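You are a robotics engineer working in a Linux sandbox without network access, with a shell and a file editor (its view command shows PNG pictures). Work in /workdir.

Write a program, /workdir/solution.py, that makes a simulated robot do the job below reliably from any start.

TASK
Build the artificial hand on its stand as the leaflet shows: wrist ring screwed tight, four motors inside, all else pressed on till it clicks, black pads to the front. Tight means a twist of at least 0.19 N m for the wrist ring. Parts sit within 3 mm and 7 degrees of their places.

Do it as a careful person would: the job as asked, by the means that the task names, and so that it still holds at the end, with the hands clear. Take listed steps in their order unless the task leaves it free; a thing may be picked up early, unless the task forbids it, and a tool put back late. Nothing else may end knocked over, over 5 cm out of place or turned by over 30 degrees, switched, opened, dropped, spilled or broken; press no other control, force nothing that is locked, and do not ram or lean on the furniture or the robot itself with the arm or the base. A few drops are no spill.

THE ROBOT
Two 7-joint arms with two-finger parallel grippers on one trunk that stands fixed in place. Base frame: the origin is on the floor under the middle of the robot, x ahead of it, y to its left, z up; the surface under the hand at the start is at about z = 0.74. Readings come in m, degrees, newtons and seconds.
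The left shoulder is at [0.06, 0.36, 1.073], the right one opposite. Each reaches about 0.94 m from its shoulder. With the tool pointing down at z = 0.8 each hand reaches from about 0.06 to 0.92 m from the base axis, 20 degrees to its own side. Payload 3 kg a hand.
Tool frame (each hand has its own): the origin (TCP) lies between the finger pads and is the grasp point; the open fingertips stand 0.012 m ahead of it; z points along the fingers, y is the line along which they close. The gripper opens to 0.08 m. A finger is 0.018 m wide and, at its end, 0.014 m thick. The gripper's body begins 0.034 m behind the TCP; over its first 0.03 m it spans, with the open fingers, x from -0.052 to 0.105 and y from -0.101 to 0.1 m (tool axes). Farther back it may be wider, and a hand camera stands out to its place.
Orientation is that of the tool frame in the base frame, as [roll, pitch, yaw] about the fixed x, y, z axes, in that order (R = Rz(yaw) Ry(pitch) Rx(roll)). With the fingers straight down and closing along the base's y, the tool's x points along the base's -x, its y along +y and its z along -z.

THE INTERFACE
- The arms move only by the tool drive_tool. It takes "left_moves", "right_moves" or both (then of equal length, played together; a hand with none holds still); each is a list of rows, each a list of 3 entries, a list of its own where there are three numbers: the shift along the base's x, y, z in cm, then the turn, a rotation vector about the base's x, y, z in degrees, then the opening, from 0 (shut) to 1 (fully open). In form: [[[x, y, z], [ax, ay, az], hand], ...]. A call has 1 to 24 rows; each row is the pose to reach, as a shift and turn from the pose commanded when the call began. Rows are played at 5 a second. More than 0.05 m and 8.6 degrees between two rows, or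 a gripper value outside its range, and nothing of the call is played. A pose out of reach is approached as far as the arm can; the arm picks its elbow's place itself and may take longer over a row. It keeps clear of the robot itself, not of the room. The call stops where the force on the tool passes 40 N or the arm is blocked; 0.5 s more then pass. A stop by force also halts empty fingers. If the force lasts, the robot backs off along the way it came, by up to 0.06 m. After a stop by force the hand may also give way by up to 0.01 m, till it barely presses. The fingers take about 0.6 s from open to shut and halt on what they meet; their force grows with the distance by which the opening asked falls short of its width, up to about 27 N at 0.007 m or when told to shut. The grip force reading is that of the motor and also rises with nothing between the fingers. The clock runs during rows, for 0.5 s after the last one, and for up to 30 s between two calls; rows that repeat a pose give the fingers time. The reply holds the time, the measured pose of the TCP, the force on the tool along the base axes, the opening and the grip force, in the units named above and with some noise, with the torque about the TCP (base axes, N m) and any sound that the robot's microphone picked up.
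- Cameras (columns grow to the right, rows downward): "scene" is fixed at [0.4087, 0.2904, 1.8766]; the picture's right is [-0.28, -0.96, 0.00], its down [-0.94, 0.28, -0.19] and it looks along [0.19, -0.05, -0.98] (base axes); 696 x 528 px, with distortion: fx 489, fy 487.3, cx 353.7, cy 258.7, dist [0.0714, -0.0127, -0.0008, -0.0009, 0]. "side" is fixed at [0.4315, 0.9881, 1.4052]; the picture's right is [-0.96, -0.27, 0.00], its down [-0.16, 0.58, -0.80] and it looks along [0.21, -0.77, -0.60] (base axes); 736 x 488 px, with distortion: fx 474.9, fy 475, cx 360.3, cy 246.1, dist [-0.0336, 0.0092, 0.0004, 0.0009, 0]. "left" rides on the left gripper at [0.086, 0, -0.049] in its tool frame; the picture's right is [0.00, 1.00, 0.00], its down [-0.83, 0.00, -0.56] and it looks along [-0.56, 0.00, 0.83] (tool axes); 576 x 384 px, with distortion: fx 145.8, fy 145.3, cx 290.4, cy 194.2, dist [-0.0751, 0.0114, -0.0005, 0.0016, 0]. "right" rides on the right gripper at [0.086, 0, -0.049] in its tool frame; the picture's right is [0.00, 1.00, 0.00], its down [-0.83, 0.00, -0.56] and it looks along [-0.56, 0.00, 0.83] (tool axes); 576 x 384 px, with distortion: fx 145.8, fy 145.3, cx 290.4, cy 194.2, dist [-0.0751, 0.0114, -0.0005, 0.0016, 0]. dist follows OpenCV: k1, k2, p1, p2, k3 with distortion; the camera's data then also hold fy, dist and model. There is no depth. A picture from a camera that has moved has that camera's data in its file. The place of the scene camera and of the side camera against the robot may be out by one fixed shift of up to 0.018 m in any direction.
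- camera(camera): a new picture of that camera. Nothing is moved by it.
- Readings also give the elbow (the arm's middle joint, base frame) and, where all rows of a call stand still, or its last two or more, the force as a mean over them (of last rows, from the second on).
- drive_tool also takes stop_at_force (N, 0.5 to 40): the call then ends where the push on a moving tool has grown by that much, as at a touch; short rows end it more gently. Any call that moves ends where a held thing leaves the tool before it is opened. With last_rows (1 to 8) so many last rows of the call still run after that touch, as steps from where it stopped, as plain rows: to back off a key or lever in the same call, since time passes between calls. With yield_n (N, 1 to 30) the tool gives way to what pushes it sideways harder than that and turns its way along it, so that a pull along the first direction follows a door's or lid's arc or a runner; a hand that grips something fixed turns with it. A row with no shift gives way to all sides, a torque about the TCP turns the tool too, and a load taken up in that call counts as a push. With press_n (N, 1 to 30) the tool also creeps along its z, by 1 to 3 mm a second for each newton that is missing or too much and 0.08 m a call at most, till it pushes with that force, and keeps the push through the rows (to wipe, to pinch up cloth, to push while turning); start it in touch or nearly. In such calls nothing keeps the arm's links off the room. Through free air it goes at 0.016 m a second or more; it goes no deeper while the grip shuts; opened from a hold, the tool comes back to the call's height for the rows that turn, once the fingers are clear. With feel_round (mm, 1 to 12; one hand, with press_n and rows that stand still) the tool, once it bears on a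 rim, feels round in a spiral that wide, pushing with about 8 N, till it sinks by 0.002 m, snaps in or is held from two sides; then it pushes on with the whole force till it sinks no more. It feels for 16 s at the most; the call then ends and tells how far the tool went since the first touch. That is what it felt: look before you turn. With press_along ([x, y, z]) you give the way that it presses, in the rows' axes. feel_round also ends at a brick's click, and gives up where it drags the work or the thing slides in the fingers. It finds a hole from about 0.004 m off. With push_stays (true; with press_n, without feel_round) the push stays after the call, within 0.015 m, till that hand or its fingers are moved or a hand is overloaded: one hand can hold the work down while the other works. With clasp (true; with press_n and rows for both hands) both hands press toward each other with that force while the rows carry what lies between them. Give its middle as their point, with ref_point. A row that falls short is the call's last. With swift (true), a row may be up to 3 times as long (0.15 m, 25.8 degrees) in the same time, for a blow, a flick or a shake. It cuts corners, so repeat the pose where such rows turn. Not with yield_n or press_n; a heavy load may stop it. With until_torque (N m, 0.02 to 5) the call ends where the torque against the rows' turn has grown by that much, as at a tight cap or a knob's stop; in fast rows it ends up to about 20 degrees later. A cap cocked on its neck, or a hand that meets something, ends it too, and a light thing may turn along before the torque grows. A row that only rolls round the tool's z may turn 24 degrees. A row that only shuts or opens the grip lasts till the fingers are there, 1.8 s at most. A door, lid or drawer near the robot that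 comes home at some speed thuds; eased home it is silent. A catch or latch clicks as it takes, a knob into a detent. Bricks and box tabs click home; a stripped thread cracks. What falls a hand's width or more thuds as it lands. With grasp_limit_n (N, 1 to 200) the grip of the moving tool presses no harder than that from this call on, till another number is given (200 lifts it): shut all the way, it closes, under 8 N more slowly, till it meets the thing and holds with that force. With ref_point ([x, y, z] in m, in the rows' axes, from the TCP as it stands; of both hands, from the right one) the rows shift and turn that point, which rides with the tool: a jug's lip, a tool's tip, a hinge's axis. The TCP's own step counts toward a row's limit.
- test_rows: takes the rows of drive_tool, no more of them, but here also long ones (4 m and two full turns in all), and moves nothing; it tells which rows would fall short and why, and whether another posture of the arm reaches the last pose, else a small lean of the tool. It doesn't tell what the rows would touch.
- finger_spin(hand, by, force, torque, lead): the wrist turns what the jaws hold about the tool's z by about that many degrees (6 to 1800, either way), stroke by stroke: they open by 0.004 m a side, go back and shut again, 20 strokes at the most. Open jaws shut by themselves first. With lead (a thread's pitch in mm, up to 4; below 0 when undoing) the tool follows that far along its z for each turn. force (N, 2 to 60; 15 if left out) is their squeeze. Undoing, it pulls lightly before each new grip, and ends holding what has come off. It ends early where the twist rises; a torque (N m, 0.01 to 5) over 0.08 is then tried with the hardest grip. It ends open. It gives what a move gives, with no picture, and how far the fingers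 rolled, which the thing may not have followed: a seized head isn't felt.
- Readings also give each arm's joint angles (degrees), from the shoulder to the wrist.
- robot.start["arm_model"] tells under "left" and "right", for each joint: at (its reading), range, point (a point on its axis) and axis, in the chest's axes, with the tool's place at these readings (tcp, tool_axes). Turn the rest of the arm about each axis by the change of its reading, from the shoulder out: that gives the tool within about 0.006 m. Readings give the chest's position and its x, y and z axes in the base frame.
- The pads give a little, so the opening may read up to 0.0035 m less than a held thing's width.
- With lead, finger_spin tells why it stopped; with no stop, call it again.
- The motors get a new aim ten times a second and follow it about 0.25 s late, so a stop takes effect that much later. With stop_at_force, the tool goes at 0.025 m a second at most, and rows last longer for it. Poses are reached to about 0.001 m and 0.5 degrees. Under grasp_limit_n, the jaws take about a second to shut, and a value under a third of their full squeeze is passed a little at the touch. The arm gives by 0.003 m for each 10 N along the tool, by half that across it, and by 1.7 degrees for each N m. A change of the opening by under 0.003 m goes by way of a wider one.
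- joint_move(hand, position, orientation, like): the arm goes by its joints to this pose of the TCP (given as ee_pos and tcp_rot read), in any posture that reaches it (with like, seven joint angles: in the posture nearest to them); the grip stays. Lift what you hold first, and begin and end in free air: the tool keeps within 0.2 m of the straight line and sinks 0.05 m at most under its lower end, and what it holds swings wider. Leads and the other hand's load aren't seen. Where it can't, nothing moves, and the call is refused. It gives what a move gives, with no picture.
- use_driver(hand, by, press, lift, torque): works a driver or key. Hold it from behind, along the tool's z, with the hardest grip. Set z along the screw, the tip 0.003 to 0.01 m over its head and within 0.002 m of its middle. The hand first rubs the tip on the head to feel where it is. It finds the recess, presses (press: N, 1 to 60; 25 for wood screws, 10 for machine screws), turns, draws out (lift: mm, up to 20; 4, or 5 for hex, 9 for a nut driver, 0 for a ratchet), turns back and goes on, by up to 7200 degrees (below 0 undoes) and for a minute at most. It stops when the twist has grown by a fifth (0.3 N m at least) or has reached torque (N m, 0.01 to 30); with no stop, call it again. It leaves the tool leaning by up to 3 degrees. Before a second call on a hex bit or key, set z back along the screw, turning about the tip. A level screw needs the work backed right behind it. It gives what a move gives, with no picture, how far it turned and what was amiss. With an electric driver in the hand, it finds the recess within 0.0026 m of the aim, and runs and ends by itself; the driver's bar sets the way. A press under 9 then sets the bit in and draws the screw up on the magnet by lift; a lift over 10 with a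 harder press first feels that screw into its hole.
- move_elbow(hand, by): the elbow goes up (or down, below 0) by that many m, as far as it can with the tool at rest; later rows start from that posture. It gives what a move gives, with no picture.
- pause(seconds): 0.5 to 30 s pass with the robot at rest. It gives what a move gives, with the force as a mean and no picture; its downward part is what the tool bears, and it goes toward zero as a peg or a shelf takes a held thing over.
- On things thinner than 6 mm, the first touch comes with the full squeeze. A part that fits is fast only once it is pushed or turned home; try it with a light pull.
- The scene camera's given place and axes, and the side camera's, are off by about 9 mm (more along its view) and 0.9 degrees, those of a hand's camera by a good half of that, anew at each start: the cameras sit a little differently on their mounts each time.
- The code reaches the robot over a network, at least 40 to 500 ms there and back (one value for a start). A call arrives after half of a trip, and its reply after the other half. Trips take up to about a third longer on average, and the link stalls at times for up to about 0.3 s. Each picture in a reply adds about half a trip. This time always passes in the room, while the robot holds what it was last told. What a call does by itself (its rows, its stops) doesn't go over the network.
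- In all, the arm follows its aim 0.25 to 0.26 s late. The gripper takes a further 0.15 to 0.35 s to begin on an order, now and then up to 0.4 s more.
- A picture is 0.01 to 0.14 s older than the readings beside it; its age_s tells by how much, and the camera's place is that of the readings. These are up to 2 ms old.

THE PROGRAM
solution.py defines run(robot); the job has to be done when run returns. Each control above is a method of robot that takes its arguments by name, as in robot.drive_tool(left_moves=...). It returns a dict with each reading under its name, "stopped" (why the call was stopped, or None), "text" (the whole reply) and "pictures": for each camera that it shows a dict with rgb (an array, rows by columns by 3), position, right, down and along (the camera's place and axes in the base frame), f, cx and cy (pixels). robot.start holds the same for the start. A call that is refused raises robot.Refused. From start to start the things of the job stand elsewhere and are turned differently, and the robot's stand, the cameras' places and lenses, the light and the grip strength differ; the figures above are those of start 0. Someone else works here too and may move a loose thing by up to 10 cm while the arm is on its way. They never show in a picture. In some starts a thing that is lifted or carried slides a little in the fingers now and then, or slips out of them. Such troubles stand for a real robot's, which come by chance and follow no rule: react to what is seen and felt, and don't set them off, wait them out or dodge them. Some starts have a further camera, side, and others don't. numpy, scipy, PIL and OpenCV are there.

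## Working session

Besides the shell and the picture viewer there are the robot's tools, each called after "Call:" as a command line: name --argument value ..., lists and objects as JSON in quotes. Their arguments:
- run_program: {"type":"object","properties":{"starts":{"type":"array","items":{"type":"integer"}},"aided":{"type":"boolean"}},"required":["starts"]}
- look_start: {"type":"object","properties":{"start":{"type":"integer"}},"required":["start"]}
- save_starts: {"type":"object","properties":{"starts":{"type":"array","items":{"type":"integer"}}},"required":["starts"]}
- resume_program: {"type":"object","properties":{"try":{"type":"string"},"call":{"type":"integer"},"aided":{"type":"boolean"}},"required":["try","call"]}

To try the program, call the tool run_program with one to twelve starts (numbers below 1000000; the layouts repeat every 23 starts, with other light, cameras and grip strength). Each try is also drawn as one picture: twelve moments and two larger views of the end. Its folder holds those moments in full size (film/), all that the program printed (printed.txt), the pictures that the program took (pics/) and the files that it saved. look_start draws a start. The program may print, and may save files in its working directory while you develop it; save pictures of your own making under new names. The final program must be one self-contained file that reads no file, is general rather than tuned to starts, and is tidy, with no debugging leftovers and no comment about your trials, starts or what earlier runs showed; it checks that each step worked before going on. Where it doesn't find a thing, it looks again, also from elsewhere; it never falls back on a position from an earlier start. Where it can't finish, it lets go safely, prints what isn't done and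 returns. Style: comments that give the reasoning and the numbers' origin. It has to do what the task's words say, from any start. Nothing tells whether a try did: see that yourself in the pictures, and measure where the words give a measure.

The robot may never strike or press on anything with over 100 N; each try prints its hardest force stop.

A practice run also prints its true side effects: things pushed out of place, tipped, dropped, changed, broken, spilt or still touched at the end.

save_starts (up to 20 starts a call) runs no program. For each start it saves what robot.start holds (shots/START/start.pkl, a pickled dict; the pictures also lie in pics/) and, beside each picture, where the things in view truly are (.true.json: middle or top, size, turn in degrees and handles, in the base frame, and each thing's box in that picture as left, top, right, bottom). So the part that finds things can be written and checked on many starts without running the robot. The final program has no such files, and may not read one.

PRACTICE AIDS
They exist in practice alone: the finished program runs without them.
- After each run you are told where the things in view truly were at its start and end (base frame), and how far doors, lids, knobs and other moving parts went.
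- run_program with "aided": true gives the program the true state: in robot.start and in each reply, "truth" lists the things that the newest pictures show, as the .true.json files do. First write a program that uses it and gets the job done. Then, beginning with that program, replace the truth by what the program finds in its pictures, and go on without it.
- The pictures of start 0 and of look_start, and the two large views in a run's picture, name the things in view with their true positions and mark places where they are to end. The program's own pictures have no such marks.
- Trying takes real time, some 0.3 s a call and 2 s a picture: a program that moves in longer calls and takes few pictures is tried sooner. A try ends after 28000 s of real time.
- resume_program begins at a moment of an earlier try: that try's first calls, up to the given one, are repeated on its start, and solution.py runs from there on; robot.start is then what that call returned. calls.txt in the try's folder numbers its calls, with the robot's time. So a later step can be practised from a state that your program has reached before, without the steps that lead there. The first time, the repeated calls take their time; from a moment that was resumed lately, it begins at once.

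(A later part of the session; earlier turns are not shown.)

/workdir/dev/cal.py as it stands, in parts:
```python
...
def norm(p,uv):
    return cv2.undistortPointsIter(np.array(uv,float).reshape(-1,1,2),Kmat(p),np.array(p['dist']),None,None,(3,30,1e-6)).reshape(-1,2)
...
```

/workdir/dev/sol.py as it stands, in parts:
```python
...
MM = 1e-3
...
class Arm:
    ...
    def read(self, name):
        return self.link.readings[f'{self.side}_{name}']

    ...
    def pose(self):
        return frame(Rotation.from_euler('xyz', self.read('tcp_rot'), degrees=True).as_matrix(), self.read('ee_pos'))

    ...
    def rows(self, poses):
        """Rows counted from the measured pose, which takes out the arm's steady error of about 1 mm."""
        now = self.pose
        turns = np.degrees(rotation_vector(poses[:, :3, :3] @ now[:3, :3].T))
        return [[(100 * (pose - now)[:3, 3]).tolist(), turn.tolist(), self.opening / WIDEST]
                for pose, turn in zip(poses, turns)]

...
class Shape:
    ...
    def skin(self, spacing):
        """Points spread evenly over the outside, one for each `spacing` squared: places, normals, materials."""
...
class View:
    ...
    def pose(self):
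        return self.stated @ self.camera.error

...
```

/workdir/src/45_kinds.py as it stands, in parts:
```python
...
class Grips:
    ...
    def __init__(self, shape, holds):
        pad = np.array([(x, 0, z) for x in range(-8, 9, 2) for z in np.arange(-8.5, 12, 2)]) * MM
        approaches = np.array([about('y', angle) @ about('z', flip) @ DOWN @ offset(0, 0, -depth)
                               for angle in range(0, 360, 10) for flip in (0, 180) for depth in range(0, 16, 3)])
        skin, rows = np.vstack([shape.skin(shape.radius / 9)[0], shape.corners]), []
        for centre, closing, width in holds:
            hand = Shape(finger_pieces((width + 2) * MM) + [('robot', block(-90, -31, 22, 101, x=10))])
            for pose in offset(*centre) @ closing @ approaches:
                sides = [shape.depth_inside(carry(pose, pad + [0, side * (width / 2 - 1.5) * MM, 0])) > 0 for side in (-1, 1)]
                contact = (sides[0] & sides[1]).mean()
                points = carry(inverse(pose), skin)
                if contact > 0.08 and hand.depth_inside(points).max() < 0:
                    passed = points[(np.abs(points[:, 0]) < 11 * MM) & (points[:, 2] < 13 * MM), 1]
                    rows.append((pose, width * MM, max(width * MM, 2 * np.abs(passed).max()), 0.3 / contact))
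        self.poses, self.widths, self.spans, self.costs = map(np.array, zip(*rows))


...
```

```bash
cd /workdir; cat src/50_finding.py; cat dev/kin.py dev/rec.py dev/build.py dev/data.py dev/det.py dev/show.py
```

```text
# ------------------------------------------------------------------------------------------
# Finding things by their colours
# ------------------------------------------------------------------------------------------

# Mean and spread of (lightness, warmth, greenness), all counted from the table's colour in the same
# camera, which takes out the light and the colour cast. The spreads are two to three standard deviations.
COLOURS = {
    'table': ((0, 0.01, 0), (0.7, 0.11, 0.08)),
    'wood': ((0, 0.87, 0.03), (0.8, 0.22, 0.08)),
    'white': ((0.3, 0.39, -0.02), (0.7, 0.16, 0.1)),
    'steel': ((0.2, 0.4, -0.02), (0.85, 0.17, 0.1)),
    'dark': ((-0.6, 0.26, -0.03), (0.65, 0.12, 0.1)),
    'black': ((-1.25, 0.34, -0.03), (0.85, 0.35, 0.2)),
    'mirror': ((-0.5, 0.3, 0), (0.9, 0.7, 0.2)),
    'blue': ((-0.5, -1.15, 0.02), (1.2, 0.75, 0.25)),
    'yellow': ((-0.2, 1.45, 0.38), (1.0, 0.75, 0.25)),
    'gold': ((-0.3, 1.6, 0.33), (1.0, 0.85, 0.25)),
    'orange': ((-0.2, 1.6, -0.02), (1.0, 0.6, 0.15)),
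    'any': ((0, 0, 0), (99, 99, 99))}
SIGHT = 0.36  # beyond this a finger link is under 8 pixels wide

ORIGIN = np.array([0.2, -0.8])  # the maps cover what the arms can reach, and a margin
EXTENT = np.array([1.0, 1.8])
CELL = 2 * MM


def colour_features(rgb):
    red, green, blue = np.moveaxis(np.log(rgb.astype(np.float32) + 8), -1, 0)
    return np.stack([(red + green + blue) / 3, red - blue, green - (red + blue) / 2], -1)


def grid(cell, height):
    x, y = (np.arange(cell / 2, size, cell) + start for start, size in zip(ORIGIN, EXTENT))
    return np.stack(np.meshgrid(x, y, [height], indexing='ij'), -1)[:, :, 0]


def look_up(chart, points):
    """The values of a map under points; beyond the map, those of its border."""
    scale = np.float32(chart.shape[0] / EXTENT[0])
    i, j = (np.clip(((points[..., k] - np.float32(ORIGIN[k])) * scale).astype(np.int32), 0, chart.shape[k] - 1) for k in (0, 1))
    return chart[i, j]


def room_around(mask):
    """For each cell of a map, the distance to the nearest one outside the mask."""
    return cv2.distanceTransform(mask.astype(np.uint8), cv2.DIST_L2, 5) * (EXTENT[0] / mask.shape[0])


def learn_table_colour(camera, views):
    """The bare table fills most of what lies right under the camera over the work area."""
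    cells = grid(5 * CELL, TABLE).reshape(-1, 3)
    cells = cells[(cells[:, 0] > 0.55) & (cells[:, 0] < 0.88)]
    colours = []
    for view in views:
        index, span, seen = view.locate(cells)
        colours.append(colour_features(view.rgb.reshape(-1, 3)[index[seen & (span < 0.28)]]))
    colours = np.vstack(colours)
    camera.table_colour = np.median(colours[colours[:, 1] < np.percentile(colours[:, 1], 70)], 0)


class Evidence:
    """One picture sorted by colour, with how well each pixel is accounted for so far (0 to 1)."""

    def __init__(self, view):
        self.view = view
        features = colour_features(cv2.GaussianBlur(view.rgb.astype(np.float32), (3, 3), 0.6))
        features = (features - view.camera.table_colour).reshape(-1, 3).T.astype(np.float32)
        self.fits = np.empty((len(COLOURS), features.shape[1]), np.float16)
        for k, (mean, spread) in enumerate(COLOURS.values()):
            self.fits[k] = np.exp(-0.5 * sum(((f - m) / s) ** 2 for f, m, s in zip(features, mean, spread)) ** 2)
        mirror = list(COLOURS).index('mirror')  # a motor's can also takes on the colours around it
        self.fits[mirror] = np.maximum(self.fits[mirror], np.maximum(self.fit('table'), self.fit('wood')))
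        self.depth = view.camera.hand_depth(view.width).ravel().copy()
        self.background = self.known = None

    def fit(self, material):
        return self.fits[list(COLOURS).index(material)]

    def set_background(self, beyond):
        """Table and racks account for their own colours; what lies beyond the table top may have any."""
        pose = self.view.pose.astype(np.float32)
        rays = self.view.camera.rays.reshape(-1, 3) @ pose[:3, :3].T
        ground = pose[:3, 3] + rays * ((TABLE - pose[2, 3]) / np.minimum(rays[:, 2:], -1e-3))
        self.background = np.maximum(np.maximum(self.fit('table'), self.fit('wood')),
                                     np.where(look_up(beyond, ground), 0.8, 0.35)).astype(np.float32)
        self.known = self.background.copy()

    def account_for(self, thing):
        camera = inverse(thing.pose) @ self.view.pose
        middle = carry(inverse(camera), thing.shape.middle[None])[0]
        rays, span = self.view.camera.rays.reshape(-1, 3), np.linalg.norm(middle)
        cone = np.sqrt(1 - (thing.shape.radius / span) ** 2) if span > thing.shape.radius else -1
        near = np.flatnonzero(rays @ unit(middle).astype(np.float32) > cone)
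        if len(near):
            piece, depth = thing.shape.cast(camera[:3, 3], rays[near] @ camera[:3, :3].T)
            front = depth < self.depth[near]
            near, colour = near[front], colour_numbers(thing.shape.materials[:-1])[piece[front]]
            self.depth[near] = depth[front]
            self.known[near] = np.maximum(self.fits[colour, near], self.background[near])

    def gain(self, kind, poses, thinning=1, afresh=False):
        """For each pose of a part: the pixels that it accounts for better than before, and all that it covers."""
        points, normals, materials = (column[::thinning] for column in kind.skin)
        poses, eye = poses.astype(np.float32), self.view.pose[:3, 3].astype(np.float32)
        points = carry(poses, points.astype(np.float32))
        index, span, seen = self.view.locate(points, self.depth)
        facing = ((eye - points) * (normals.astype(np.float32) @ np.swapaxes(poses[:, :3, :3], 1, 2))).sum(-1)
        area = seen * (materials != 'any') * np.maximum(facing, 0) / (span * (span ** 2 + 0.1 ** 2))
        area *= thinning * (kind.spacing * self.view.camera.matrix[0, 0]) ** 2
        better = self.fits[colour_numbers(materials), index] - (self.background if afresh else self.known)[index]
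        return np.array([(area * better).sum(1), area @ np.where(materials == 'mirror', 0.2, 1)])


def colour_numbers(materials):
    return np.array([list(COLOURS).index(material) for material in materials])


def chart_bare_table(evidence):
    """Maps of the cells in which some picture shows the bare table, and of those that any picture shows."""
    cells = grid(CELL, TABLE)
    bare, shown = np.zeros((2,) + cells.shape[:2])
    for item in evidence:
        window = np.ix_(*(np.abs(line - at) < SIGHT for line, at in zip((cells[:, 0, 0], cells[0, :, 1]), item.view.pose[:2, 3])))
        index, span, seen = item.view.locate(cells[window], item.depth)
        weight = (seen & (span < 1.3 * SIGHT)) / span ** 2
        bare[window] += weight * (item.fit('table')[index] > 0.5)
        shown[window] += weight
    return bare > 0.2 * shown + 1e-6, shown > 0


def nearest(evidence, point, count):
    """The pictures that show a point from nearest by."""
    ranked = []
    for k, item in enumerate(evidence):
        _, span, seen = item.view.locate(point + 12 * MM * np.r_[np.eye(3), -np.eye(3)])
        if seen.sum() >= 2 and span.mean() < SIGHT + 0.06:
            ranked.append((span.mean() / np.sqrt(seen.mean()), k))
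    return [evidence[k] for _, k in sorted(ranked)[:count]]


def likely_spots(evidence, kind, area, count):
    """Where the pictures agree that something of a part's colour is, of which nothing is known yet."""
    cell, best = 2 * CELL, 0
    inside = look_up(area, grid(cell, TABLE))
    for height in (8, 18, 30, 42):
        points = grid(cell, TABLE + height * MM)[inside]
        total, weights = np.zeros((2, len(points)))
        for item in evidence:
            near = np.flatnonzero(np.abs(points[:, 1] - item.view.pose[1, 3]) < SIGHT)
            index, span, seen = item.view.locate(points[near], item.depth)
            weight = (seen & (span < SIGHT + 0.06)) / (span ** 2 + 0.1 ** 2)
            fit = item.fit(kind.colour)[index]
            if 'black' in kind.shape.materials:
                fit = np.maximum(fit, 0.6 * item.fit('black')[index])
            total[near] += weight * (fit - item.known[index])
            weights[near] += weight
        chart = np.zeros(inside.shape)
        chart[inside] = np.maximum(total / (weights + 20), 0)  # 20 is the weight of one picture from 0.2 m
        best = np.maximum(best, ndimage.gaussian_filter(chart, kind.shape.radius / 6 / cell))
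    peaks = (best == ndimage.maximum_filter(best, 2 * int(kind.shape.radius / 2 / cell) + 1)) & (best > 0.04)
    return grid(cell, TABLE)[peaks][np.argsort(-best[peaks])[:count]]


SUPPORTS = (0, 11 * MM)  # the table; a rack or the stand's plate


def best_poses(evidence, kind, spot):
    """Tries a part near a spot in all its resting poses and headings, from coarse to fine steps.

    Gives the best pose, and the best in another way of resting if that comes close.
    """
    def poses_of(trials):
        x, y, heading, support, rest = trials.T
        return frame(place=np.c_[x, y, TABLE + support]) @ about('z', heading) @ kind.rests[rest.astype(int)]

    def ranked(trials, thinning):
        poses = poses_of(trials)
        gains = sum(item.gain(kind, poses, thinning)[0] for item in evidence)
        return trials[np.argsort(-gains)], -np.sort(-gains)

    def refined(trials):
        for level, kept in ((2, 5), (4, 2), (8, 1)):
            around = np.array(list(itertools.product(*[(-1, 0, 1)] * 3, [0], [0]))) * [step, step, turn, 0, 0] / level
            trials, gains = ranked((trials[:kept, None] + around).reshape(-1, 5), 2 if level == 2 else 1)
        return gains[0], poses_of(trials[:1])[0]

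    step, turn = kind.shape.radius / 4, 30
    steps = step * np.array([(i, j) for i in range(-2, 3) for j in range(-2, 3) if i * i + j * j <= 5])
    trials = np.array([(*(spot[:2] + aside), heading, support, rest) for aside in steps for heading in range(0, 360, turn)
                       for support in SUPPORTS for rest in range(len(kind.rests))])
    trials, gains = ranked(ranked(trials, 8)[0][:300], 2)
    if gains[0] <= 0:
        return []
    ways = list(dict.fromkeys(map(tuple, trials[:, 3:])))
    ways = ways[:3] + [way for way in ways[3:] if way[1] == 0]  # standing upright is always tried
    results = sorted((refined(trials[(trials[:, 3:] == way).all(1)]) for way in ways), key=lambda result: -result[0])
    return [pose for gain, pose in results[:2] if gain > 0.85 * results[0][0]]


def lay_flat(kind, pose):
    """The pose tipped onto the nearest face on which the part can rest, and by how many degrees."""
    downs = (kind.twins[:, None, :3, :3] @ -kind.rests[None, :, 2, :3, None]).reshape(-1, 3) @ pose[:3, :3].T
    down = downs[downs[:, 2].argmin()]
    angle = np.arccos(np.clip(-down[2], -1, 1))
    middle = carry(pose, kind.shape.middle[None])[0]
    return moved_about(pose, middle, np.r_[0, 0, 0, angle * unit(np.cross(down, [0, 0, -1]))]), np.degrees(angle)


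def settle(thing, others):
    """Fits a thing to its pictures. Where it turns out to rest on a face, that pins its tilt and height.

    Returns the share of its outline that the pictures bear out, less a fifth if it seems to lean.
    """
    thing.pose, support = fit_outline(thing.shape, thing.pose, thing.views, others, spread=(6, 6, 3, 4, 4, 15))
    flat, lean = lay_flat(thing.kind, thing.pose)
    if lean > 4:
        return 0.8 * support
    thing.pose = flat
    on_table = thing.foot < TABLE + 1.1 * MM
    thing.pose = raised(thing.pose, (TABLE - thing.foot) * on_table)
    thing.pose, support = fit_outline(thing.shape, thing.pose, thing.views, others, reaches=(2, 1.5),
                                      spread=(3, 3, 0 if on_table else 3, 0, 0, 10))
    return support


class Guess(Thing):
    """A thing as some pictures suggest it."""

    def __init__(self, kind, pose, evidence, others):
        super().__init__(kind, pose, [item.view for item in evidence])
        self.evidence, self.challenged = evidence, False
        self.support = settle(self, others)

    def merit(self):
        """Joins what speaks for it: the edges along its outline, and the pixels that it accounts for.

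        Real parts come to 0.2 and more. A white part on the steel plate has only its edges.
        """
        gain, area = np.array([item.gain(self.kind, self.pose[None])[:, 0] for item in self.evidence]).T
        if self.support < 0.27 or (gain / (area + 40)).min() < -0.3:
            return 0
        return self.support * (gain.sum() / (area.sum() + 20) + 0.3)

    def rivals(self, kinds, others):
        """What it could be mistaken for: a part of the same size, turned by quarters or end for end."""
        for kind, flip, turn in itertools.product(kinds, (0, 180), range(0, 360, 90)):
            same = kind is self.kind and flip == turn == 0
            if not same and kind.holds and len(kind.twins) == 1 and abs(kind.shape.radius / self.shape.radius - 1) < 0.3:
                pose = self.pose @ shift(*self.shape.middle) @ about('x', flip) @ about('z', turn) @ shift(*-kind.shape.middle)
                pose, lean = lay_flat(kind, pose)
                if lean < 20:
                    yield Guess(kind, raised(pose, self.foot - Thing(kind, pose).foot), self.evidence, others)


def find_things(evidence, wanted, known, area):
    """Finds up to `wanted[kind]` more things of each of some kinds that have the same colour.

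    Each spot is tried as every kind. The best guess is taken once it has stood up to its rivals,
    and then hides what lies behind it from the other guesses.
    """
    found, kinds = [], list(wanted)

    def lacking(kind):
        return wanted[kind] - sum(thing.kind is kind for thing in found)

    for turn in range(3):
        spots = list(likely_spots(evidence, kinds[0], area, sum(map(lacking, kinds)) + 3))
        if turn == 2:  # on the stand's plate, colour may tell too little
            plate = about('z', np.arange(0, 360, 30)) @ offset(40, 0, 0)
            spots = [spot for thing in known if thing.kind.name == 'stand' and kinds[0].colour == 'white'
                     for spot in (thing.pose @ plate)[:, :3, 3]]
        guesses = []
        for spot in spots:
            near = nearest(evidence, spot + [0, 0, 0.025], 7)
            guesses += [Guess(kind, pose, near, known + found) for kind in filter(lacking, kinds) if near
                        for pose in best_poses(near, kind, spot)]
        while True:
            guesses = [guess for guess in guesses if lacking(guess.kind) and guess.merit() > 0.12
                       and not any(overlap(guess, thing) for thing in known + found)]
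            if not guesses:
                break
            best = max(guesses, key=Guess.merit)
            if not best.challenged:
                rivals = list(best.rivals(kinds, known + found))
                for guess in rivals + [best]:
                    guess.challenged = True
                guesses += rivals
                continue
            guesses.remove(best)
            merit = best.merit()
            if merit > 0.19:
                unlike = [guess.merit() for guess in guesses if overlap(guess, best) and (
                    guess.kind is not best.kind or angle_between(guess.pose, best.pose @ best.kind.twins).min() > 20)]
                best.doubtful = merit < max([0.23] + [1.15 * other for other in unlike])
                found.append(best)
                for item in evidence:
                    item.account_for(best)
        if not any(map(lacking, kinds)):
            break
    return found


def overlap(a, b):
    points = carry(inverse(b.pose) @ a.pose, np.vstack([a.kind.skin[0], a.shape.middle]))
    return (b.shape.depth_inside(points) > 3 * MM).any()
"planner test with a robot that only has kinematics"
from det import *
import traceback
class Fake:
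    Refused=Replay.Refused
    def __init__(s,start): s.start=start; s.r=dict(start); s.t=0; s.calls=0
    def drive_tool(s,**k):
        side='left' if 'left_moves' in k else 'right'; a=s.job.arms[side=='right']; rows=k[side+'_moves']; P=a.pose
        Q=np.array([frame(rotation(np.radians(r[1]))@P[:3,:3],P[:3,3]+np.array(r[0])/100) for r in rows]); A=np.concatenate([P[None],Q])
        assert distance(A[1:],A[:-1]).max()<0.0501 and angle_between(A[1:],A[:-1]).max()<8.6 and len(rows)<=24,(distance(A[1:],A[:-1]).max(),angle_between(A[1:],A[:-1]).max())
        s.t+=0.2*len(rows)+0.9; s.calls+=1; s.top=max(getattr(s,'top',0),Q[:,2,3].max()*(s.job.move is not None))
        s.r=dict(s.r); s.r.update({side+'_ee_pos':Q[-1,:3,3].tolist(),side+'_tcp_rot':Rotation.from_matrix(Q[-1,:3,:3]).as_euler('xyz',degrees=True).tolist(),side+'_joint angles':np.degrees(a.solve(Q[-1:])[0][0]).tolist(),'stopped':None,side+'_width':max(rows[-1][2]*0.08,s.job.width)})
        return s.r
class NoView:
    def aim(s,t): return t
def desc(m):
    f=lambda T:'%.0f/%.0f'%(lean_and_heading(T)[1],np.degrees(np.linalg.norm(lean_and_heading(T)[0])))
    return f"{m.arm.side[0]} {m.thing.kind.name} {m.thing.middle[:2].round(2)} z{np.degrees(np.arccos(m.thing.pose[2,2].clip(-1,1))):.0f} pick {f(m.pick)} o{(m.pick_opening-m.width)*1e3:.0f} put {f(m.put)} o{(m.put_opening-m.width)*1e3:.0f} tcp{(inverse(m.held)[:3,3]*1e3).round()} w{m.width*1e3:.0f} c{m.cost:.1f}"
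class KJob(Job):
    width=0
    def take_stock(s):
        for a in s.arms: s.park(a)
        return s.scene.of_kind('stand')[0]
    def confirm(s,t,v): s.width=s.cur.width
    def regard_held(s): return NoView()
    def find_missing(s):
        s.lost.clear()
        if s.scene.missing() and s.cur and s.cur.thing not in s.scene.things: t=s.cur.thing; t.pose=lay_flat(t.kind,t.pose)[0]; t.pose=raised(t.pose,TABLE-t.foot); s.scene.things.append(t)
    def press_on(s,step): s.lower_onto(step); s.let_go(0.03)
    screw_on=press_on
    def let_go(s,r): s.width=0; super().let_go(r)
    def next_move(s,step,place):
        m,f=super().next_move(step,place); s.cur=m; s.log.append((f,m.cost,desc(m)+('' if f else f' -> {m.goal[:2,3].round(2)} z{np.degrees(np.arccos(m.goal[2,2].clip(-1,1))):.0f}'))); return m,f
def sim(st,verbose,tweak=None):
    link,arms,cams,V,sc=cached(st); R=Fake(link.robot.start); j=KJob(R); R.job=j; j.scene=j.planner.scene=sc; j.log=[]; j.cur=None; t0=time.time()
    for c in j.cameras.values(): c.shoot=NoView
    for k,n in sc.missing().items():
        P={1:shift(0.58,0.6,TABLE),16:shift(0.752,0.112,0.752)@about('z',177),20:shift(0.771,0.13,0.752)@about('z',115)}[st]; sc.things.append(Thing(k,P@k.rests[0]))
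    if tweak: tweak(sc)
    try: j.run(); j.finish()
    except Exception: print(traceback.format_exc()[-300:])
    print(st,'done',j.done,'stagings',sum(not f for f,_,_ in j.log),'worst %.1f'%max([c for f,c,_ in j.log if f]+[0]),'robot s %.0f'%R.t,'calls',R.calls,'cpu %.0f'%(time.time()-t0),'top %.2f'%R.top,flush=True)
    for f,c,d in j.log:
        if verbose>1 or (verbose and not f): print('   ',d)
    return j
if __name__=='__main__':
    for st in map(int,sys.argv[2:]): sim(st,int(sys.argv[1]))
import pickle, time as _time, traceback as _tb
class Recorder:
    def __init__(s,robot):
        s.r=robot; s.start=robot.start; s.Refused=robot.Refused; s.f=open('log.pkl','wb'); s.n=0
        pickle.dump(('start',{},robot.start),s.f)
    def __getattr__(s,name):
        def call(**k):
            r=getattr(s.r,name)(**k); s.n+=1; pickle.dump((name,k,r),s.f); s.f.flush(); return r
        return call
def recorded(f):
    def g(robot):
        t=_time.time(); c=_time.process_time()
        try: f(Recorder(robot))
        except Exception: print(_tb.format_exc())
        print('real s',round(_time.time()-t),'cpu',round(_time.process_time()-c))
    return g
import glob,sys
parts=sorted(glob.glob('/workdir/src/[0-9]*.py'))
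src='\n\n'.join(open(p).read() for p in parts)
open('/workdir/dev/sol.py','w').write(src)
if len(sys.argv)>1:
    if sys.argv[1]!='final': src+='\n\n'+open('/workdir/dev/rec.py').read()+'\n\n'+(open(sys.argv[1]).read() if sys.argv[1]!='rec' else '')+'\nrun=recorded(run)\n'
    open('/workdir/solution.py','w').write(src)
import sys,glob,pickle; sys.path.insert(0,'/workdir/dev')
import numpy as np, cv2
from sheet import sheet
def log(path):
    out=[]
    with open(path if path.endswith('.pkl') else path+'/log.pkl','rb') as f:
        while True:
            try: out.append(pickle.load(f))
            except (EOFError,pickle.UnpicklingError): return out
import sol, time
from sol import *
np.set_printoptions(precision=4,suppress=True,linewidth=200)
RUNS={int(p.split('start')[-1]):p for p in sorted(glob.glob('/workdir/runs/01[789]_start*'))}
class Replay:
    class Refused(Exception): pass
    def __init__(s,L): s.L=L; s.start=L[0][2]; s.i=1
    def camera(s,camera): return s.L[s.i][2]
def survey(st):
    L=log(RUNS[st]); R=Replay(L); link=Link(R); arms={s:Arm(link,s) for s in('left','right')}; cams={s:Camera(a) for s,a in arms.items()}; V=[]; truth=None
    for i,(n,k,r) in enumerate(L):
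        if 'left_ee_pos' in r: link.readings=r
        if n=='camera' and k['camera'] in cams: R.i=i; V.append(cams[k['camera']].shoot())
        if n=='camera' and k['camera']=='scene': truth=r['truth']
    return link,arms,cams,V,truth
def vec(M): return np.round(np.r_[M[:3,3]*1e3,np.degrees(rotation_vector(M[:3,:3]))],2)
SH={'finger motor':MOTOR,'wrist ring':RING,'hand palm':PALM,'knuckle bar':BAR,'finger link':LINK,'fingertip':TIP,'thumb link':THUMB_LINK}
def calibrated(st):
    link,arms,cams,V,truth=survey(st); c=pickle.load(open('/workdir/dev/cal.pkl','rb'))[st]
    for cam,e in zip(cams.values(),c['err']): cam.error=e
    return link,arms,cams,V,truth,c
def scatter(sets,xr,yr,size=480,tag=''):
    im=np.full((size,size,3),255,np.uint8)
    for x in np.linspace(*xr,8)[1:-1]: u=int((x-xr[0])/(xr[1]-xr[0])*size); im[:,u]=225; cv2.putText(im,'%.2f'%x,(u-14,size-4),0,0.35,(0,0,0),1)
    for y in np.linspace(*yr,8)[1:-1]: v=int((yr[1]-y)/(yr[1]-yr[0])*size); im[v]=225; cv2.putText(im,'%.2f'%y,(2,v),0,0.35,(0,0,0),1)
    for x,y,c in sets:
        u=((x-xr[0])/(xr[1]-xr[0])*size).astype(int); v=((yr[1]-y)/(yr[1]-yr[0])*size).astype(int); ok=(u>=0)&(v>=0)&(u<size)&(v<size); im[v[ok],u[ok]]=c
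    cv2.putText(im,tag,(50,14),0,0.5,(0,0,0),1); return im
def overlay(view,items,centre=None,size=200,radius=None,dots=True):
    "items: (shape,pose)"
    sh,P=items[0] if items else (None,None); c=carry(P,sh.middle[None])[0] if centre is None else np.array(centre); r=radius or sh.radius*1.25
    eye=view.pose[:3,3]; z=unit(c-eye); x=unit(np.cross(z,[0,0,1.]) if abs(z[2])<0.995 else -view.pose[:3,0]); y=np.cross(z,x); g=np.linspace(-r,r,size)
    X=c+g[None,:,None]*x+g[:,None,None]*y; uv=view.camera.project(carry(inverse(view.pose),X)).astype(np.float32)
    im=cv2.remap(view.rgb,uv[...,0],uv[...,1],cv2.INTER_CUBIC); im=np.clip(255*(im/255.)**0.7,0,255).astype(np.uint8)
    for sh,P in items if dots else ():
        pts=carry(P,sh.outline(carry(inverse(P),eye[None])[0],r/22)[0]); d=pts-eye; q=eye+d*(np.linalg.norm(c-eye)/(d@z))[:,None]-c
        for u,v in zip((q@x/r+1)*(size-1)/2,(q@y/r+1)*(size-1)/2): cv2.circle(im,(int(u*8),int(v*8)),5,(0,255,0),-1,cv2.LINE_AA,3)
    return im
from data import *
TN={'finger motor':'motor','hand palm':'palm'}
def errors(things,truth):
    out=[]; used=set()
    for t in truth:
        n=TN.get(t['name'],t['name']); c=[x for x in things if x.kind.name==n]
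        if not c: out.append(f'MISSING {n}'); continue
        x=min(c,key=lambda x:np.linalg.norm(x.middle-t['centre'])); d=(x.middle-t['centre'])*1e3
        tilt=np.degrees(np.arccos(np.clip(x.pose[2,2],-1,1))); dy=wrap(np.degrees(np.arctan2(x.pose[1,0],x.pose[0,0]))-t['yaw']) if len(x.kind.twins)==1 and tilt<20 else 0
        if np.abs(d).max()>2 or abs(dy)>4 or abs(tilt-t['tilt'])>4: out.append(f"{n} {t['centre']} d{d.round(1)} yaw{dy:.0f} tilt{tilt:.0f}/{t['tilt']}")
    for k in KINDS.values():
        if sum(x.kind is k for x in things)!=k.count: out.append(f'COUNT {k.name}')
    return out
def detect(st):
    link,arms,cams,V,truth=survey(st); sc=Scene(); sc.take_stock(list(cams.values()),V); sc.face_stand(sc.of_kind('stand')[0]); sc.moved=sc.drop_moved(V)
    out=dict(err=[c.error for c in cams.values()],col=[c.table_colour for c in cams.values()],things=[(t.kind.name,t.pose,[V.index(v) for v in t.views]) for t in sc.things[1:]],leaf=(sc.things[0].shape.pieces[0]/MM,sc.things[0].pose),maps=(sc.beyond,sc.top,sc.floor))
    pickle.dump(out,open(f'/workdir/dev/cache/{st}.pkl','wb'))
    return sc,truth
def cached(st):
    link,arms,cams,V,truth=survey(st); c=pickle.load(open(f'/workdir/dev/cache/{st}.pkl','rb')); sc=Scene()
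    for cam,e,col in zip(cams.values(),c['err'],c['col']): cam.error=e; cam.table_colour=col
    sc.things=[Thing(Kind('leaflet',Shape([('any',c['leaf'][0])]),rests=np.eye(4)[None]),c['leaf'][1])]+[Thing(KINDS[n],P,[V[i] for i in vi]) for n,P,vi in c['things']]
    sc.beyond,sc.top,sc.floor=c['maps']
    return link,arms,cams,V,sc
if __name__=='__main__':
    for st in map(int,sys.argv[1:]):
        t0=time.time(); sc,truth=detect(st); T=sc.things[1:]
        S=sc.of_kind('stand')[0].pose
        print(st,round(time.time()-t0),'s stand',(S[:2,3]*1e3).round(1),np.degrees(np.arctan2(S[1,0],S[0,0])).round(1),'doubt',[t.kind.name for t in T if t.doubtful],'moved',[t.kind.name for t in sc.moved],errors(T,truth),flush=True)
from det import *
def views_at(V,c,n=6):
    r=[]
    for i,v in enumerate(V):
        _,sp,seen=v.locate(np.array(c)[None])
        if seen[0]: r.append((sp[0],i))
    return sorted(r)[:n]
def show(cases,name='a.png',n=7,size=150,radius=0.04):
    ims=[]
    for st,c in cases:
        link,arms,cams,V,sc=cached(st); row=[]
        for sp,i in views_at(V,c,n):
            im=overlay(V[i],[(t.shape,t.pose) for t in sc.things[1:] if np.linalg.norm(t.middle-c)<0.03],centre=c,size=size,radius=radius); cv2.putText(im,f'{st} v{i} {sp:.2f}',(2,12),0,0.4,(255,255,0),1); row.append(im)
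        ims+=row+[np.zeros((size,size,3),np.uint8)]*(n-len(row))
    sheet(ims,n,name)
if __name__=='__main__': show(eval(sys.argv[1]))
```

```bash
cd /workdir; python - <<'E'
import re
p='src/45_kinds.py'; s=open(p).read()
s=s.replace("""                    rows.append((pose, width * MM, max(width * MM, 2 * np.abs(passed).max()), 0.3 / contact))
""","""                    # Off the part's axis its weight, or the pressing, would turn it between the pads.
                    lever = np.linalg.norm((pose[:3, 3] - centre_of_mass)[:2])
                    rows.append((pose, width * MM, max(width * MM, 2 * np.abs(passed).max()),
                                 0.4 / contact + (lever / (15 * MM)) ** 2))
""")
s=s.replace("""        skin, rows = np.vstack([shape.skin(shape.radius / 9)[0], shape.corners]), []
""","""        skin, rows = np.vstack([shape.skin(shape.radius / 9)[0], shape.corners]), []
        centre_of_mass = shape.pieces[0].mean(0)
""")
open(p,'w').write(s)
E
python dev/build.py; cd dev; export OMP_NUM_THREADS=1; (timeout 560 python kin.py 2 0 2 4 > /tmp/k1.txt 2>&1 &) ; timeout 560 python kin.py 1 1 3 5 6 > /tmp/k2.txt 2>&1; sleep 20; cat /tmp/k1.txt /tmp/k2.txt
```

```text
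0 done 18 stagings 3 worst 7.4 robot s 492 calls 235 cpu 21 top 1.02
    r fingertip [0.79 0.02] z0 pick -169/50 o12 put -90/50 o12 tcp[ 0.  8. 32.] w18 c10.3 -> [ 0.71 -0.01] z0
    l knuckle bar [0.88 0.09] z0 pick -54/20 o12 put -90/20 o12 tcp[25. -1. 21.] w32 c8.7 -> [0.83 0.25] z0
    l wrist ring [0.59 0.13] z0 pick -87/0 o12 put -60/0 o12 tcp[-0. -0. 16.] w44 c0.7
    l palm [0.73 0.21] z0 pick -7/0 o12 put -90/0 o12 tcp[-0. -1. 69.] w34 c1.1
    l motor [0.74 0.33] z0 pick -43/0 o12 put -60/0 o12 tcp[-0. -0. 36.] w12 c2.6
    l motor [0.75 0.42] z0 pick -34/0 o12 put -75/0 o12 tcp[-0. -0. 36.] w12 c2.6
    l motor [0.67 0.65] z0 pick -13/0 o12 put -75/0 o12 tcp[-0. -0. 36.] w12 c2.6
    l motor [0.74 0.38] z0 pick -51/0 o12 put -75/0 o12 tcp[-0. -0. 36.] w12 c2.6
    l knuckle bar [0.83 0.25] z0 pick 90/10 o12 put -90/10 o12 tcp[ 1. -1. 15.] w32 c1.4
    l battery [0.65 0.04] z0 pick -39/0 o12 put 0/0 o8 tcp[-0. -0. 50.] w32 c3.5
    l thumb link [0.84 0.35] z0 pick -147/10 o12 put -90/10 o12 tcp[11. -1. 39.] w22 c2.5
    l thumb tip [ 0.55 -0.16] z0 pick 14/5 o17 put -90/5 o17 tcp[ 0. -2. 21.] w22 c1.0
    l finger link [0.6  0.53] z0 pick -94/0 o12 put 0/0 o12 tcp[ 0.  0. 27.] w18 c0.5
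    l finger link [0.56 0.59] z0 pick -43/0 o12 put -90/0 o8 tcp[ 0. -1. 27.] w20 c2.7
    l finger link [0.55 0.42] z0 pick -107/20 o12 put 90/20 o12 tcp[-4. -1. 38.] w20 c2.8
    l finger link [0.68 0.33] z0 pick -36/20 o12 put 90/20 o12 tcp[-4. -1. 38.] w20 c2.8
    l fingertip [ 0.71 -0.01] z0 pick -90/0 o12 put 0/0 o12 tcp[-0. -2. 27.] w18 c1.2
    r fingertip [ 0.69 -0.33] z0 pick -39/22 o20 put 92/22 o16 tcp[-0. -2. 25.] w19 c4.2
    r fingertip [ 0.82 -0.13] z0 pick -35/22 o20 put 92/22 o14 tcp[-0. -2. 25.] w19 c7.4
    r fingertip [ 0.92 -0.21] z0 pick 20/30 o12 put 90/30 o12 tcp[-0. -8. 34.] w18 c6.5 -> [0.67 0.01] z0
    l fingertip [0.67 0.01] z0 pick -0/9 o20 put -90/9 o16 tcp[ 0. -2. 25.] w19 c3.3
2 done 18 stagings 3 worst 4.0 robot s 500 calls 236 cpu 19 top 1.03
    l wrist ring [0.64 0.26] z0 pick -72/0 o12 put -60/0 o12 tcp[-0. -0. 16.] w44 c1.2
    l palm [0.85 0.29] z0 pick 74/10 o13 put -90/10 o13 tcp[-2. -1. 69.] w34 c3.0
    l motor [0.73 0.36] z0 pick -45/0 o12 put -60/0 o12 tcp[ 0.  0. 36.] w12 c2.6
    l motor [0.74 0.41] z0 pick -41/0 o12 put -75/0 o12 tcp[-0. -0. 36.] w12 c2.6
    l motor [0.74 0.45] z0 pick -36/0 o12 put -75/0 o12 tcp[-0. -0. 36.] w12 c2.6
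    l motor [0.71 0.64] z0 pick -25/0 o12 put -75/0 o12 tcp[-0. -0. 36.] w12 c2.6
    r knuckle bar [0.79 0.02] z0 pick 64/20 o12 put 45/20 o12 tcp[ 3. -1. 18.] w32 c3.7 -> [0.73 0.01] z0
    l knuckle bar [0.73 0.01] z0 pick -135/0 o12 put -90/0 o12 tcp[-0. -1. 16.] w32 c1.3
    r battery [ 0.8  -0.22] z0 pick 137/0 o12 put 15/0 o12 tcp[-0.  0. 35.] w13 c4.5 -> [0.71 0.03] z0
    l battery [0.71 0.03] z0 pick -75/0 o12 put 0/0 o8 tcp[-0. -0. 50.] w32 c4.0
    l thumb link [0.62 0.62] z0 pick 158/20 o12 put -90/20 o12 tcp[ 8. -1. 28.] w22 c1.9
    r thumb tip [ 0.69 -0.25] z6 pick 78/17 o17 put 91/11 o17 tcp[ 2. -3. 33.] w22 c3.2
    l finger link [0.64 0.37] z0 pick 53/0 o12 put 0/0 o12 tcp[ 0.  0. 27.] w18 c1.1
    l finger link [0.56 0.39] z0 pick -106/20 o12 put -90/20 o12 tcp[-4. -1. 38.] w20 c2.5
    l finger link [0.57 0.44] z0 pick -124/20 o12 put -90/20 o12 tcp[-4. -1. 38.] w20 c2.5
    l finger link [0.58 0.29] z0 pick -59/20 o12 put 90/20 o12 tcp[-4. -1. 38.] w20 c2.7
    l fingertip [0.59 0.19] z0 pick -124/0 o12 put 0/0 o12 tcp[-0. -2. 27.] w18 c0.5
    l fingertip [ 0.75 -0.12] z0 pick -47/22 o20 put -91/22 o20 tcp[-4. -4. 36.] w19 c2.6
    l fingertip [ 0.54 -0.22] z0 pick -7/9 o20 put -90/9 o16 tcp[ 0. -2. 25.] w19 c3.0
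    r fingertip [ 0.71 -0.19] z0 pick 48/0 o12 put 135/0 o12 tcp[ 0. -2. 24.] w18 c3.8 -> [0.63 0.15] z0
    l fingertip [0.63 0.15] z0 pick -135/9 o20 put -90/9 o16 tcp[ 0. -2. 25.] w19 c3.3
4 done 18 stagings 5 worst 6.7 robot s 536 calls 256 cpu 20 top 1.02
    l palm [0.81 0.16] z0 pick -33/10 o43 put -165/10 o43 tcp[ 2. -1. 69.] w34 c3.0 -> [ 0.64 -0.02] z0
    l wrist ring [0.57 0.21] z0 pick -36/0 o12 put -60/0 o12 tcp[-0. -0. 16.] w44 c0.7
    l palm [ 0.65 -0.01] z0 pick 15/0 o12 put -90/0 o12 tcp[-0. -1. 69.] w34 c1.2
    l motor [0.76 0.32] z0 pick -48/0 o12 put -60/0 o12 tcp[-0. -0. 36.] w12 c2.6
    l motor [0.76 0.36] z0 pick -40/0 o12 put -75/0 o12 tcp[-0. -0. 36.] w12 c2.6
    l motor [0.76 0.27] z0 pick -47/0 o12 put -75/0 o12 tcp[-0. -0. 36.] w12 c2.6
    l motor [0.76 0.41] z0 pick -47/0 o12 put -75/0 o12 tcp[-0. -0. 36.] w12 c2.6
    r knuckle bar [ 0.79 -0.3 ] z0 pick -7/30 o12 put 90/30 o12 tcp[ 4. -1. 17.] w32 c4.1
    r battery [ 0.72 -0.18] z0 pick 88/0 o12 put 45/0 o12 tcp[-0.  0. 35.] w13 c6.6 -> [ 0.65 -0.01] z0
    l battery [ 0.65 -0.01] z0 pick -45/0 o12 put -0/0 o6 tcp[-0. -0. 47.] w32 c6.7
    r thumb link [0.74 0.  ] z0 pick 74/20 o12 put 90/20 o12 tcp[ 8. -1. 28.] w22 c2.8
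    r thumb tip [0.61 0.07] z0 pick 160/5 o17 put 90/5 o17 tcp[-0. -2. 21.] w22 c1.1
    l finger link [0.54 0.58] z0 pick 8/0 o12 put 180/0 o12 tcp[-0. -0. 27.] w18 c1.1
    l finger link [0.62 0.62] z0 pick 137/10 o12 put -90/10 o8 tcp[ 1. -1. 30.] w20 c3.5
    l finger link [0.85 0.43] z0 pick -118/30 o12 put 90/30 o12 tcp[-6. -1. 37.] w20 c3.6
    l finger link [0.77 0.48] z90 pick -123/20 o12 put -165/58 o12 tcp[ 8. -1. 30.] w20 c28.8 -> [0.63 0.17] z12
    l finger link [0.64 0.17] z0 pick -165/0 o12 put -90/0 o8 tcp[ 0. -1. 27.] w20 c2.8
    l fingertip [0.66 0.25] z0 pick -75/0 o12 put -0/0 o12 tcp[-0. -2. 27.] w18 c0.5
    l fingertip [ 0.73 -0.13] z0 pick -160/13 o20 put -89/13 o16 tcp[-0. -2. 25.] w19 c3.6
    l fingertip [0.66 0.06] z0 pick -9/0 o12 put -15/0 o12 tcp[-0. -2. 24.] w18 c3.3 -> [0.63 0.09] z0
    l fingertip [0.63 0.09] z0 pick -105/9 o20 put -90/9 o16 tcp[ 0. -2. 25.] w19 c2.7
    r fingertip [ 0.79 -0.06] z0 pick 72/10 o12 put 75/10 o12 tcp[ 0. -2. 24.] w18 c4.2 -> [0.67 0.01] z0
    l fingertip [0.67 0.01] z0 pick 165/9 o20 put -90/9 o16 tcp[ 0. -2. 25.] w19 c3.6
fingertip: the right arm has no way there
fingertip: the right arm has no way there
fingertip: the right arm has no way there
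fingertip: the right arm has no way there
fingertip: the right arm has no way there
fingertip: the right arm has no way there
fingertip: the right arm has no way there
 j.run(); j.finish()
         ~~~~~^^
  File "/workdir/dev/sol.py", line 1882, in run
    self.carry_out(step)
    ~~~~~~~~~~~~~~^^^^^^
  File "/workdir/dev/sol.py", line 1907, in carry_out
    raise Trouble(f'the {step.kind.name} could not be fitted')
sol.Trouble: the fingertip could not be fitted

1 done 17 stagings 5 worst 6.2 robot s 492 calls 236 cpu 27 top 1.02
    l finger link [0.81 0.09] z0 pick 3/10 o12 put -0/10 o12 tcp[ 0. -1. 27.] w20 c4.3 -> [0.59 0.05] z0
    l battery [0.85 0.03] z0 pick 157/30 o12 put -120/30 o12 tcp[ 2.  0. 35.] w13 c8.5 -> [0.73 0.23] z0
    l finger link [0.66 0.33] z90 pick 5/30 o12 put 120/60 o12 tcp[-10.  -1.  33.] w20 c8.7 -> [0.65 0.23] z0
    r fingertip [ 0.79 -0.19] z0 pick 117/0 o12 put 165/0 o12 tcp[ 0. -2. 24.] w18 c4.1 -> [0.67 0.01] z0
    r fingertip [ 0.85 -0.09] z0 pick 41/31 o20 put 13/31 o20 tcp[ 0. -2. 25.] w19 c5.7 -> [0.67 0.01] z0
3 done 18 stagings 8 worst 3.4 robot s 609 calls 293 cpu 27 top 1.03
    l palm [0.82 0.22] z0 pick -28/10 o43 put -135/10 o43 tcp[ 2. -1. 69.] w34 c3.0 -> [0.81 0.31] z0
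    l battery [0.82 0.05] z0 pick 36/20 o12 put -45/20 o12 tcp[ 2. -0. 38.] w13 c5.2 -> [0.77 0.03] z0
    l thumb tip [ 0.87 -0.01] z5 pick 159/41 o16 put -135/40 o12 tcp[ 0.  9. 30.] w20 c8.0 -> [ 0.73 -0.05] z0
    l finger link [0.93 0.32] z0 pick -15/30 o12 put -30/30 o12 tcp[-0. -5. 35.] w18 c5.6 -> [0.79 0.31] z0
    l finger link [0.77 0.65] z90 pick -91/10 o12 put -165/56 o12 tcp[-0. -9. 29.] w18 c32.1 -> [0.77 0.33] z24
    r fingertip [ 0.7 -0.3] z0 pick -52/0 o12 put 60/0 o12 tcp[-0. -2. 24.] w18 c3.7 -> [0.67 0.05] z0
    r fingertip [ 0.76 -0.18] z0 pick 23/10 o12 put 30/10 o12 tcp[-0. -2. 24.] w18 c3.9 -> [0.75 0.01] z0
    r fingertip [ 0.85 -0.11] z0 pick 50/20 o12 put 75/20 o12 tcp[-0. -3. 27.] w18 c4.5 -> [0.67 0.07] z0
5 done 18 stagings 3 worst 10.6 robot s 476 calls 229 cpu 20 top 1.03
    l palm [0.73 0.06] z0 pick -104/0 o12 put -75/0 o12 tcp[-0. -1. 69.] w34 c2.7 -> [0.64 0.08] z0
    l knuckle bar [0.84 0.07] z0 pick 111/30 o12 put -75/30 o12 tcp[ 4. -1. 17.] w32 c4.4 -> [0.65 0.25] z0
    r fingertip [ 0.74 -0.24] z0 pick -44/0 o12 put 45/0 o12 tcp[-0. -2. 24.] w18 c3.8 -> [0.65 0.09] z0
y: j.run(); j.finish()
         ~~~~~^^
  File "/workdir/dev/sol.py", line 1882, in run
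    self.carry_out(step)
    ~~~~~~~~~~~~~~^^^^^^
  File "/workdir/dev/sol.py", line 1907, in carry_out
    raise Trouble(f'the {step.kind.name} could not be fitted')
sol.Trouble: the battery could not be fitted

6 done 7 stagings 42 worst 2.8 robot s 834 calls 535 cpu 229 top 0.93
    l palm [0.91 0.19] z0 pick -71/50 o17 put -75/50 o17 tcp[-11.  -1.  70.] w34 c9.2 -> [0.6  0.14] z0
    l thumb link [0.77 0.09] z0 pick -12/10 o12 put -60/10 o12 tcp[ 7. -1. 39.] w22 c7.8 -> [0.83 0.23] z0
    r battery [ 0.74 -0.23] z0 pick -12/0 o12 put 75/0 o12 tcp[-0.  0. 35.] w13 c21.0 -> [0.67 0.05] z0
    r battery [0.67 0.05] z0 pick 75/0 o12 put 75/0 o12 tcp[-0.  0. 32.] w13 c20.4 -> [0.67 0.05] z0
    r battery [0.67 0.05] z0 pick 75/0 o12 put 75/0 o12 tcp[-0.  0. 32.] w13 c20.4 -> [0.67 0.05] z0
    r battery [0.67 0.05] z0 pick 75/0 o12 put 75/0 o12 tcp[-0.  0. 32.] w13 c20.4 -> [0.67 0.05] z0
    r battery [0.67 0.05] z0 pick 75/0 o12 put 75/0 o12 tcp[-0.  0. 32.] w13 c20.4 -> [0.67 0.05] z0
    r battery [0.67 0.05] z0 pick 75/0 o12 put 75/0 o12 tcp[-0.  0. 32.] w13 c20.4 -> [0.67 0.05] z0
    r battery [0.67 0.05] z0 pick 75/0 o12 put 75/0 o12 tcp[-0.  0. 32.] w13 c20.4 -> [0.67 0.05] z0
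    r battery [0.67 0.05] z0 pick 75/0 o12 put 75/0 o12 tcp[-0.  0. 32.] w13 c20.4 -> [0.67 0.05] z0
    r battery [0.67 0.05] z0 pick 75/0 o12 put 75/0 o12 tcp[-0.  0. 32.] w13 c20.4 -> [0.67 0.05] z0
    r battery [0.67 0.05] z0 pick 75/0 o12 put 75/0 o12 tcp[-0.  0. 32.] w13 c20.4 -> [0.67 0.05] z0
    r battery [0.67 0.05] z0 pick 75/0 o12 put 75/0 o12 tcp[-0.  0. 32.] w13 c20.4 -> [0.67 0.05] z0
    r battery [0.67 0.05] z0 pick 75/0 o12 put 75/0 o12 tcp[-0.  0. 32.] w13 c20.4 -> [0.67 0.05] z0
    r battery [0.67 0.05] z0 pick 75/0 o12 put 75/0 o12 tcp[-0.  0. 32.] w13 c20.4 -> [0.67 0.05] z0
    r battery [0.67 0.05] z0 pick 75/0 o12 put 75/0 o12 tcp[-0.  0. 32.] w13 c20.4 -> [0.67 0.05] z0
    r battery [0.67 0.05] z0 pick 75/0 o12 put 75/0 o12 tcp[-0.  0. 32.] w13 c20.4 -> [0.67 0.05] z0
    r battery [0.67 0.05] z0 pick 75/0 o12 put 75/0 o12 tcp[-0.  0. 32.] w13 c20.4 -> [0.67 0.05] z0
    r battery [0.67 0.05] z0 pick 75/0 o12 put 75/0 o12 tcp[-0.  0. 32.] w13 c20.4 -> [0.67 0.05] z0
    r battery [0.67 0.05] z0 pick 75/0 o12 put 75/0 o12 tcp[-0.  0. 32.] w13 c20.4 -> [0.67 0.05] z0
    r battery [0.67 0.05] z0 pick 75/0 o12 put 75/0 o12 tcp[-0.  0. 32.] w13 c20.4 -> [0.67 0.05] z0
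    r battery [0.67 0.05] z0 pick 75/0 o12 put 75/0 o12 tcp[-0.  0. 32.] w13 c20.4 -> [0.67 0.05] z0
    r battery [0.67 0.05] z0 pick 75/0 o12 put 75/0 o12 tcp[-0.  0. 32.] w13 c20.4 -> [0.67 0.05] z0
    r battery [0.67 0.05] z0 pick 75/0 o12 put 75/0 o12 tcp[-0.  0. 32.] w13 c20.4 -> [0.67 0.05] z0
    r battery [0.67 0.05] z0 pick 75/0 o12 put 75/0 o12 tcp[-0.  0. 32.] w13 c20.4 -> [0.67 0.05] z0
    r battery [0.67 0.05] z0 pick 75/0 o12 put 75/0 o12 tcp[-0.  0. 32.] w13 c20.4 -> [0.67 0.05] z0
    r battery [0.67 0.05] z0 pick 75/0 o12 put 75/0 o12 tcp[-0.  0. 32.] w13 c20.4 -> [0.67 0.05] z0
    r battery [0.67 0.05] z0 pick 75/0 o12 put 75/0 o12 tcp[-0.  0. 32.] w13 c20.4 -> [0.67 0.05] z0
    r battery [0.67 0.05] z0 pick 75/0 o12 put 75/0 o12 tcp[-0.  0. 32.] w13 c20.4 -> [0.67 0.05] z0
    r battery [0.67 0.05] z0 pick 75/0 o12 put 75/0 o12 tcp[-0.  0. 32.] w13 c20.4 -> [0.67 0.05] z0
    r battery [0.67 0.05] z0 pick 75/0 o12 put 75/0 o12 tcp[-0.  0. 32.] w13 c20.4 -> [0.67 0.05] z0
    r battery [0.67 0.05] z0 pick 75/0 o12 put 75/0 o12 tcp[-0.  0. 32.] w13 c20.4 -> [0.67 0.05] z0
    r battery [0.67 0.05] z0 pick 75/0 o12 put 75/0 o12 tcp[-0.  0. 32.] w13 c20.4 -> [0.67 0.05] z0
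    r battery [0.67 0.05] z0 pick 75/0 o12 put 75/0 o12 tcp[-0.  0. 32.] w13 c20.4 -> [0.67 0.05] z0
    r battery [0.67 0.05] z0 pick 75/0 o12 put 75/0 o12 tcp[-0.  0. 32.] w13 c20.4 -> [0.67 0.05] z0
    r battery [0.67 0.05] z0 pick 75/0 o12 put 75/0 o12 tcp[-0.  0. 32.] w13 c20.4 -> [0.67 0.05] z0
    r battery [0.67 0.05] z0 pick 75/0 o12 put 75/0 o12 tcp[-0.  0. 32.] w13 c20.4 -> [0.67 0.05] z0
    r battery [0.67 0.05] z0 pick 75/0 o12 put 75/0 o12 tcp[-0.  0. 32.] w13 c20.4 -> [0.67 0.05] z0
    r battery [0.67 0.05] z0 pick 75/0 o12 put 75/0 o12 tcp[-0.  0. 32.] w13 c20.4 -> [0.67 0.05] z0
    r battery [0.67 0.05] z0 pick 75/0 o12 put 75/0 o12 tcp[-0.  0. 32.] w13 c20.4 -> [0.67 0.05] z0
    r battery [0.67 0.05] z0 pick 75/0 o12 put 75/0 o12 tcp[-0.  0. 32.] w13 c20.4 -> [0.67 0.05] z0
    r battery [0.67 0.05] z0 pick 75/0 o12 put 75/0 o12 tcp[-0.  0. 32.] w13 c20.4 -> [0.67 0.05] z0
```

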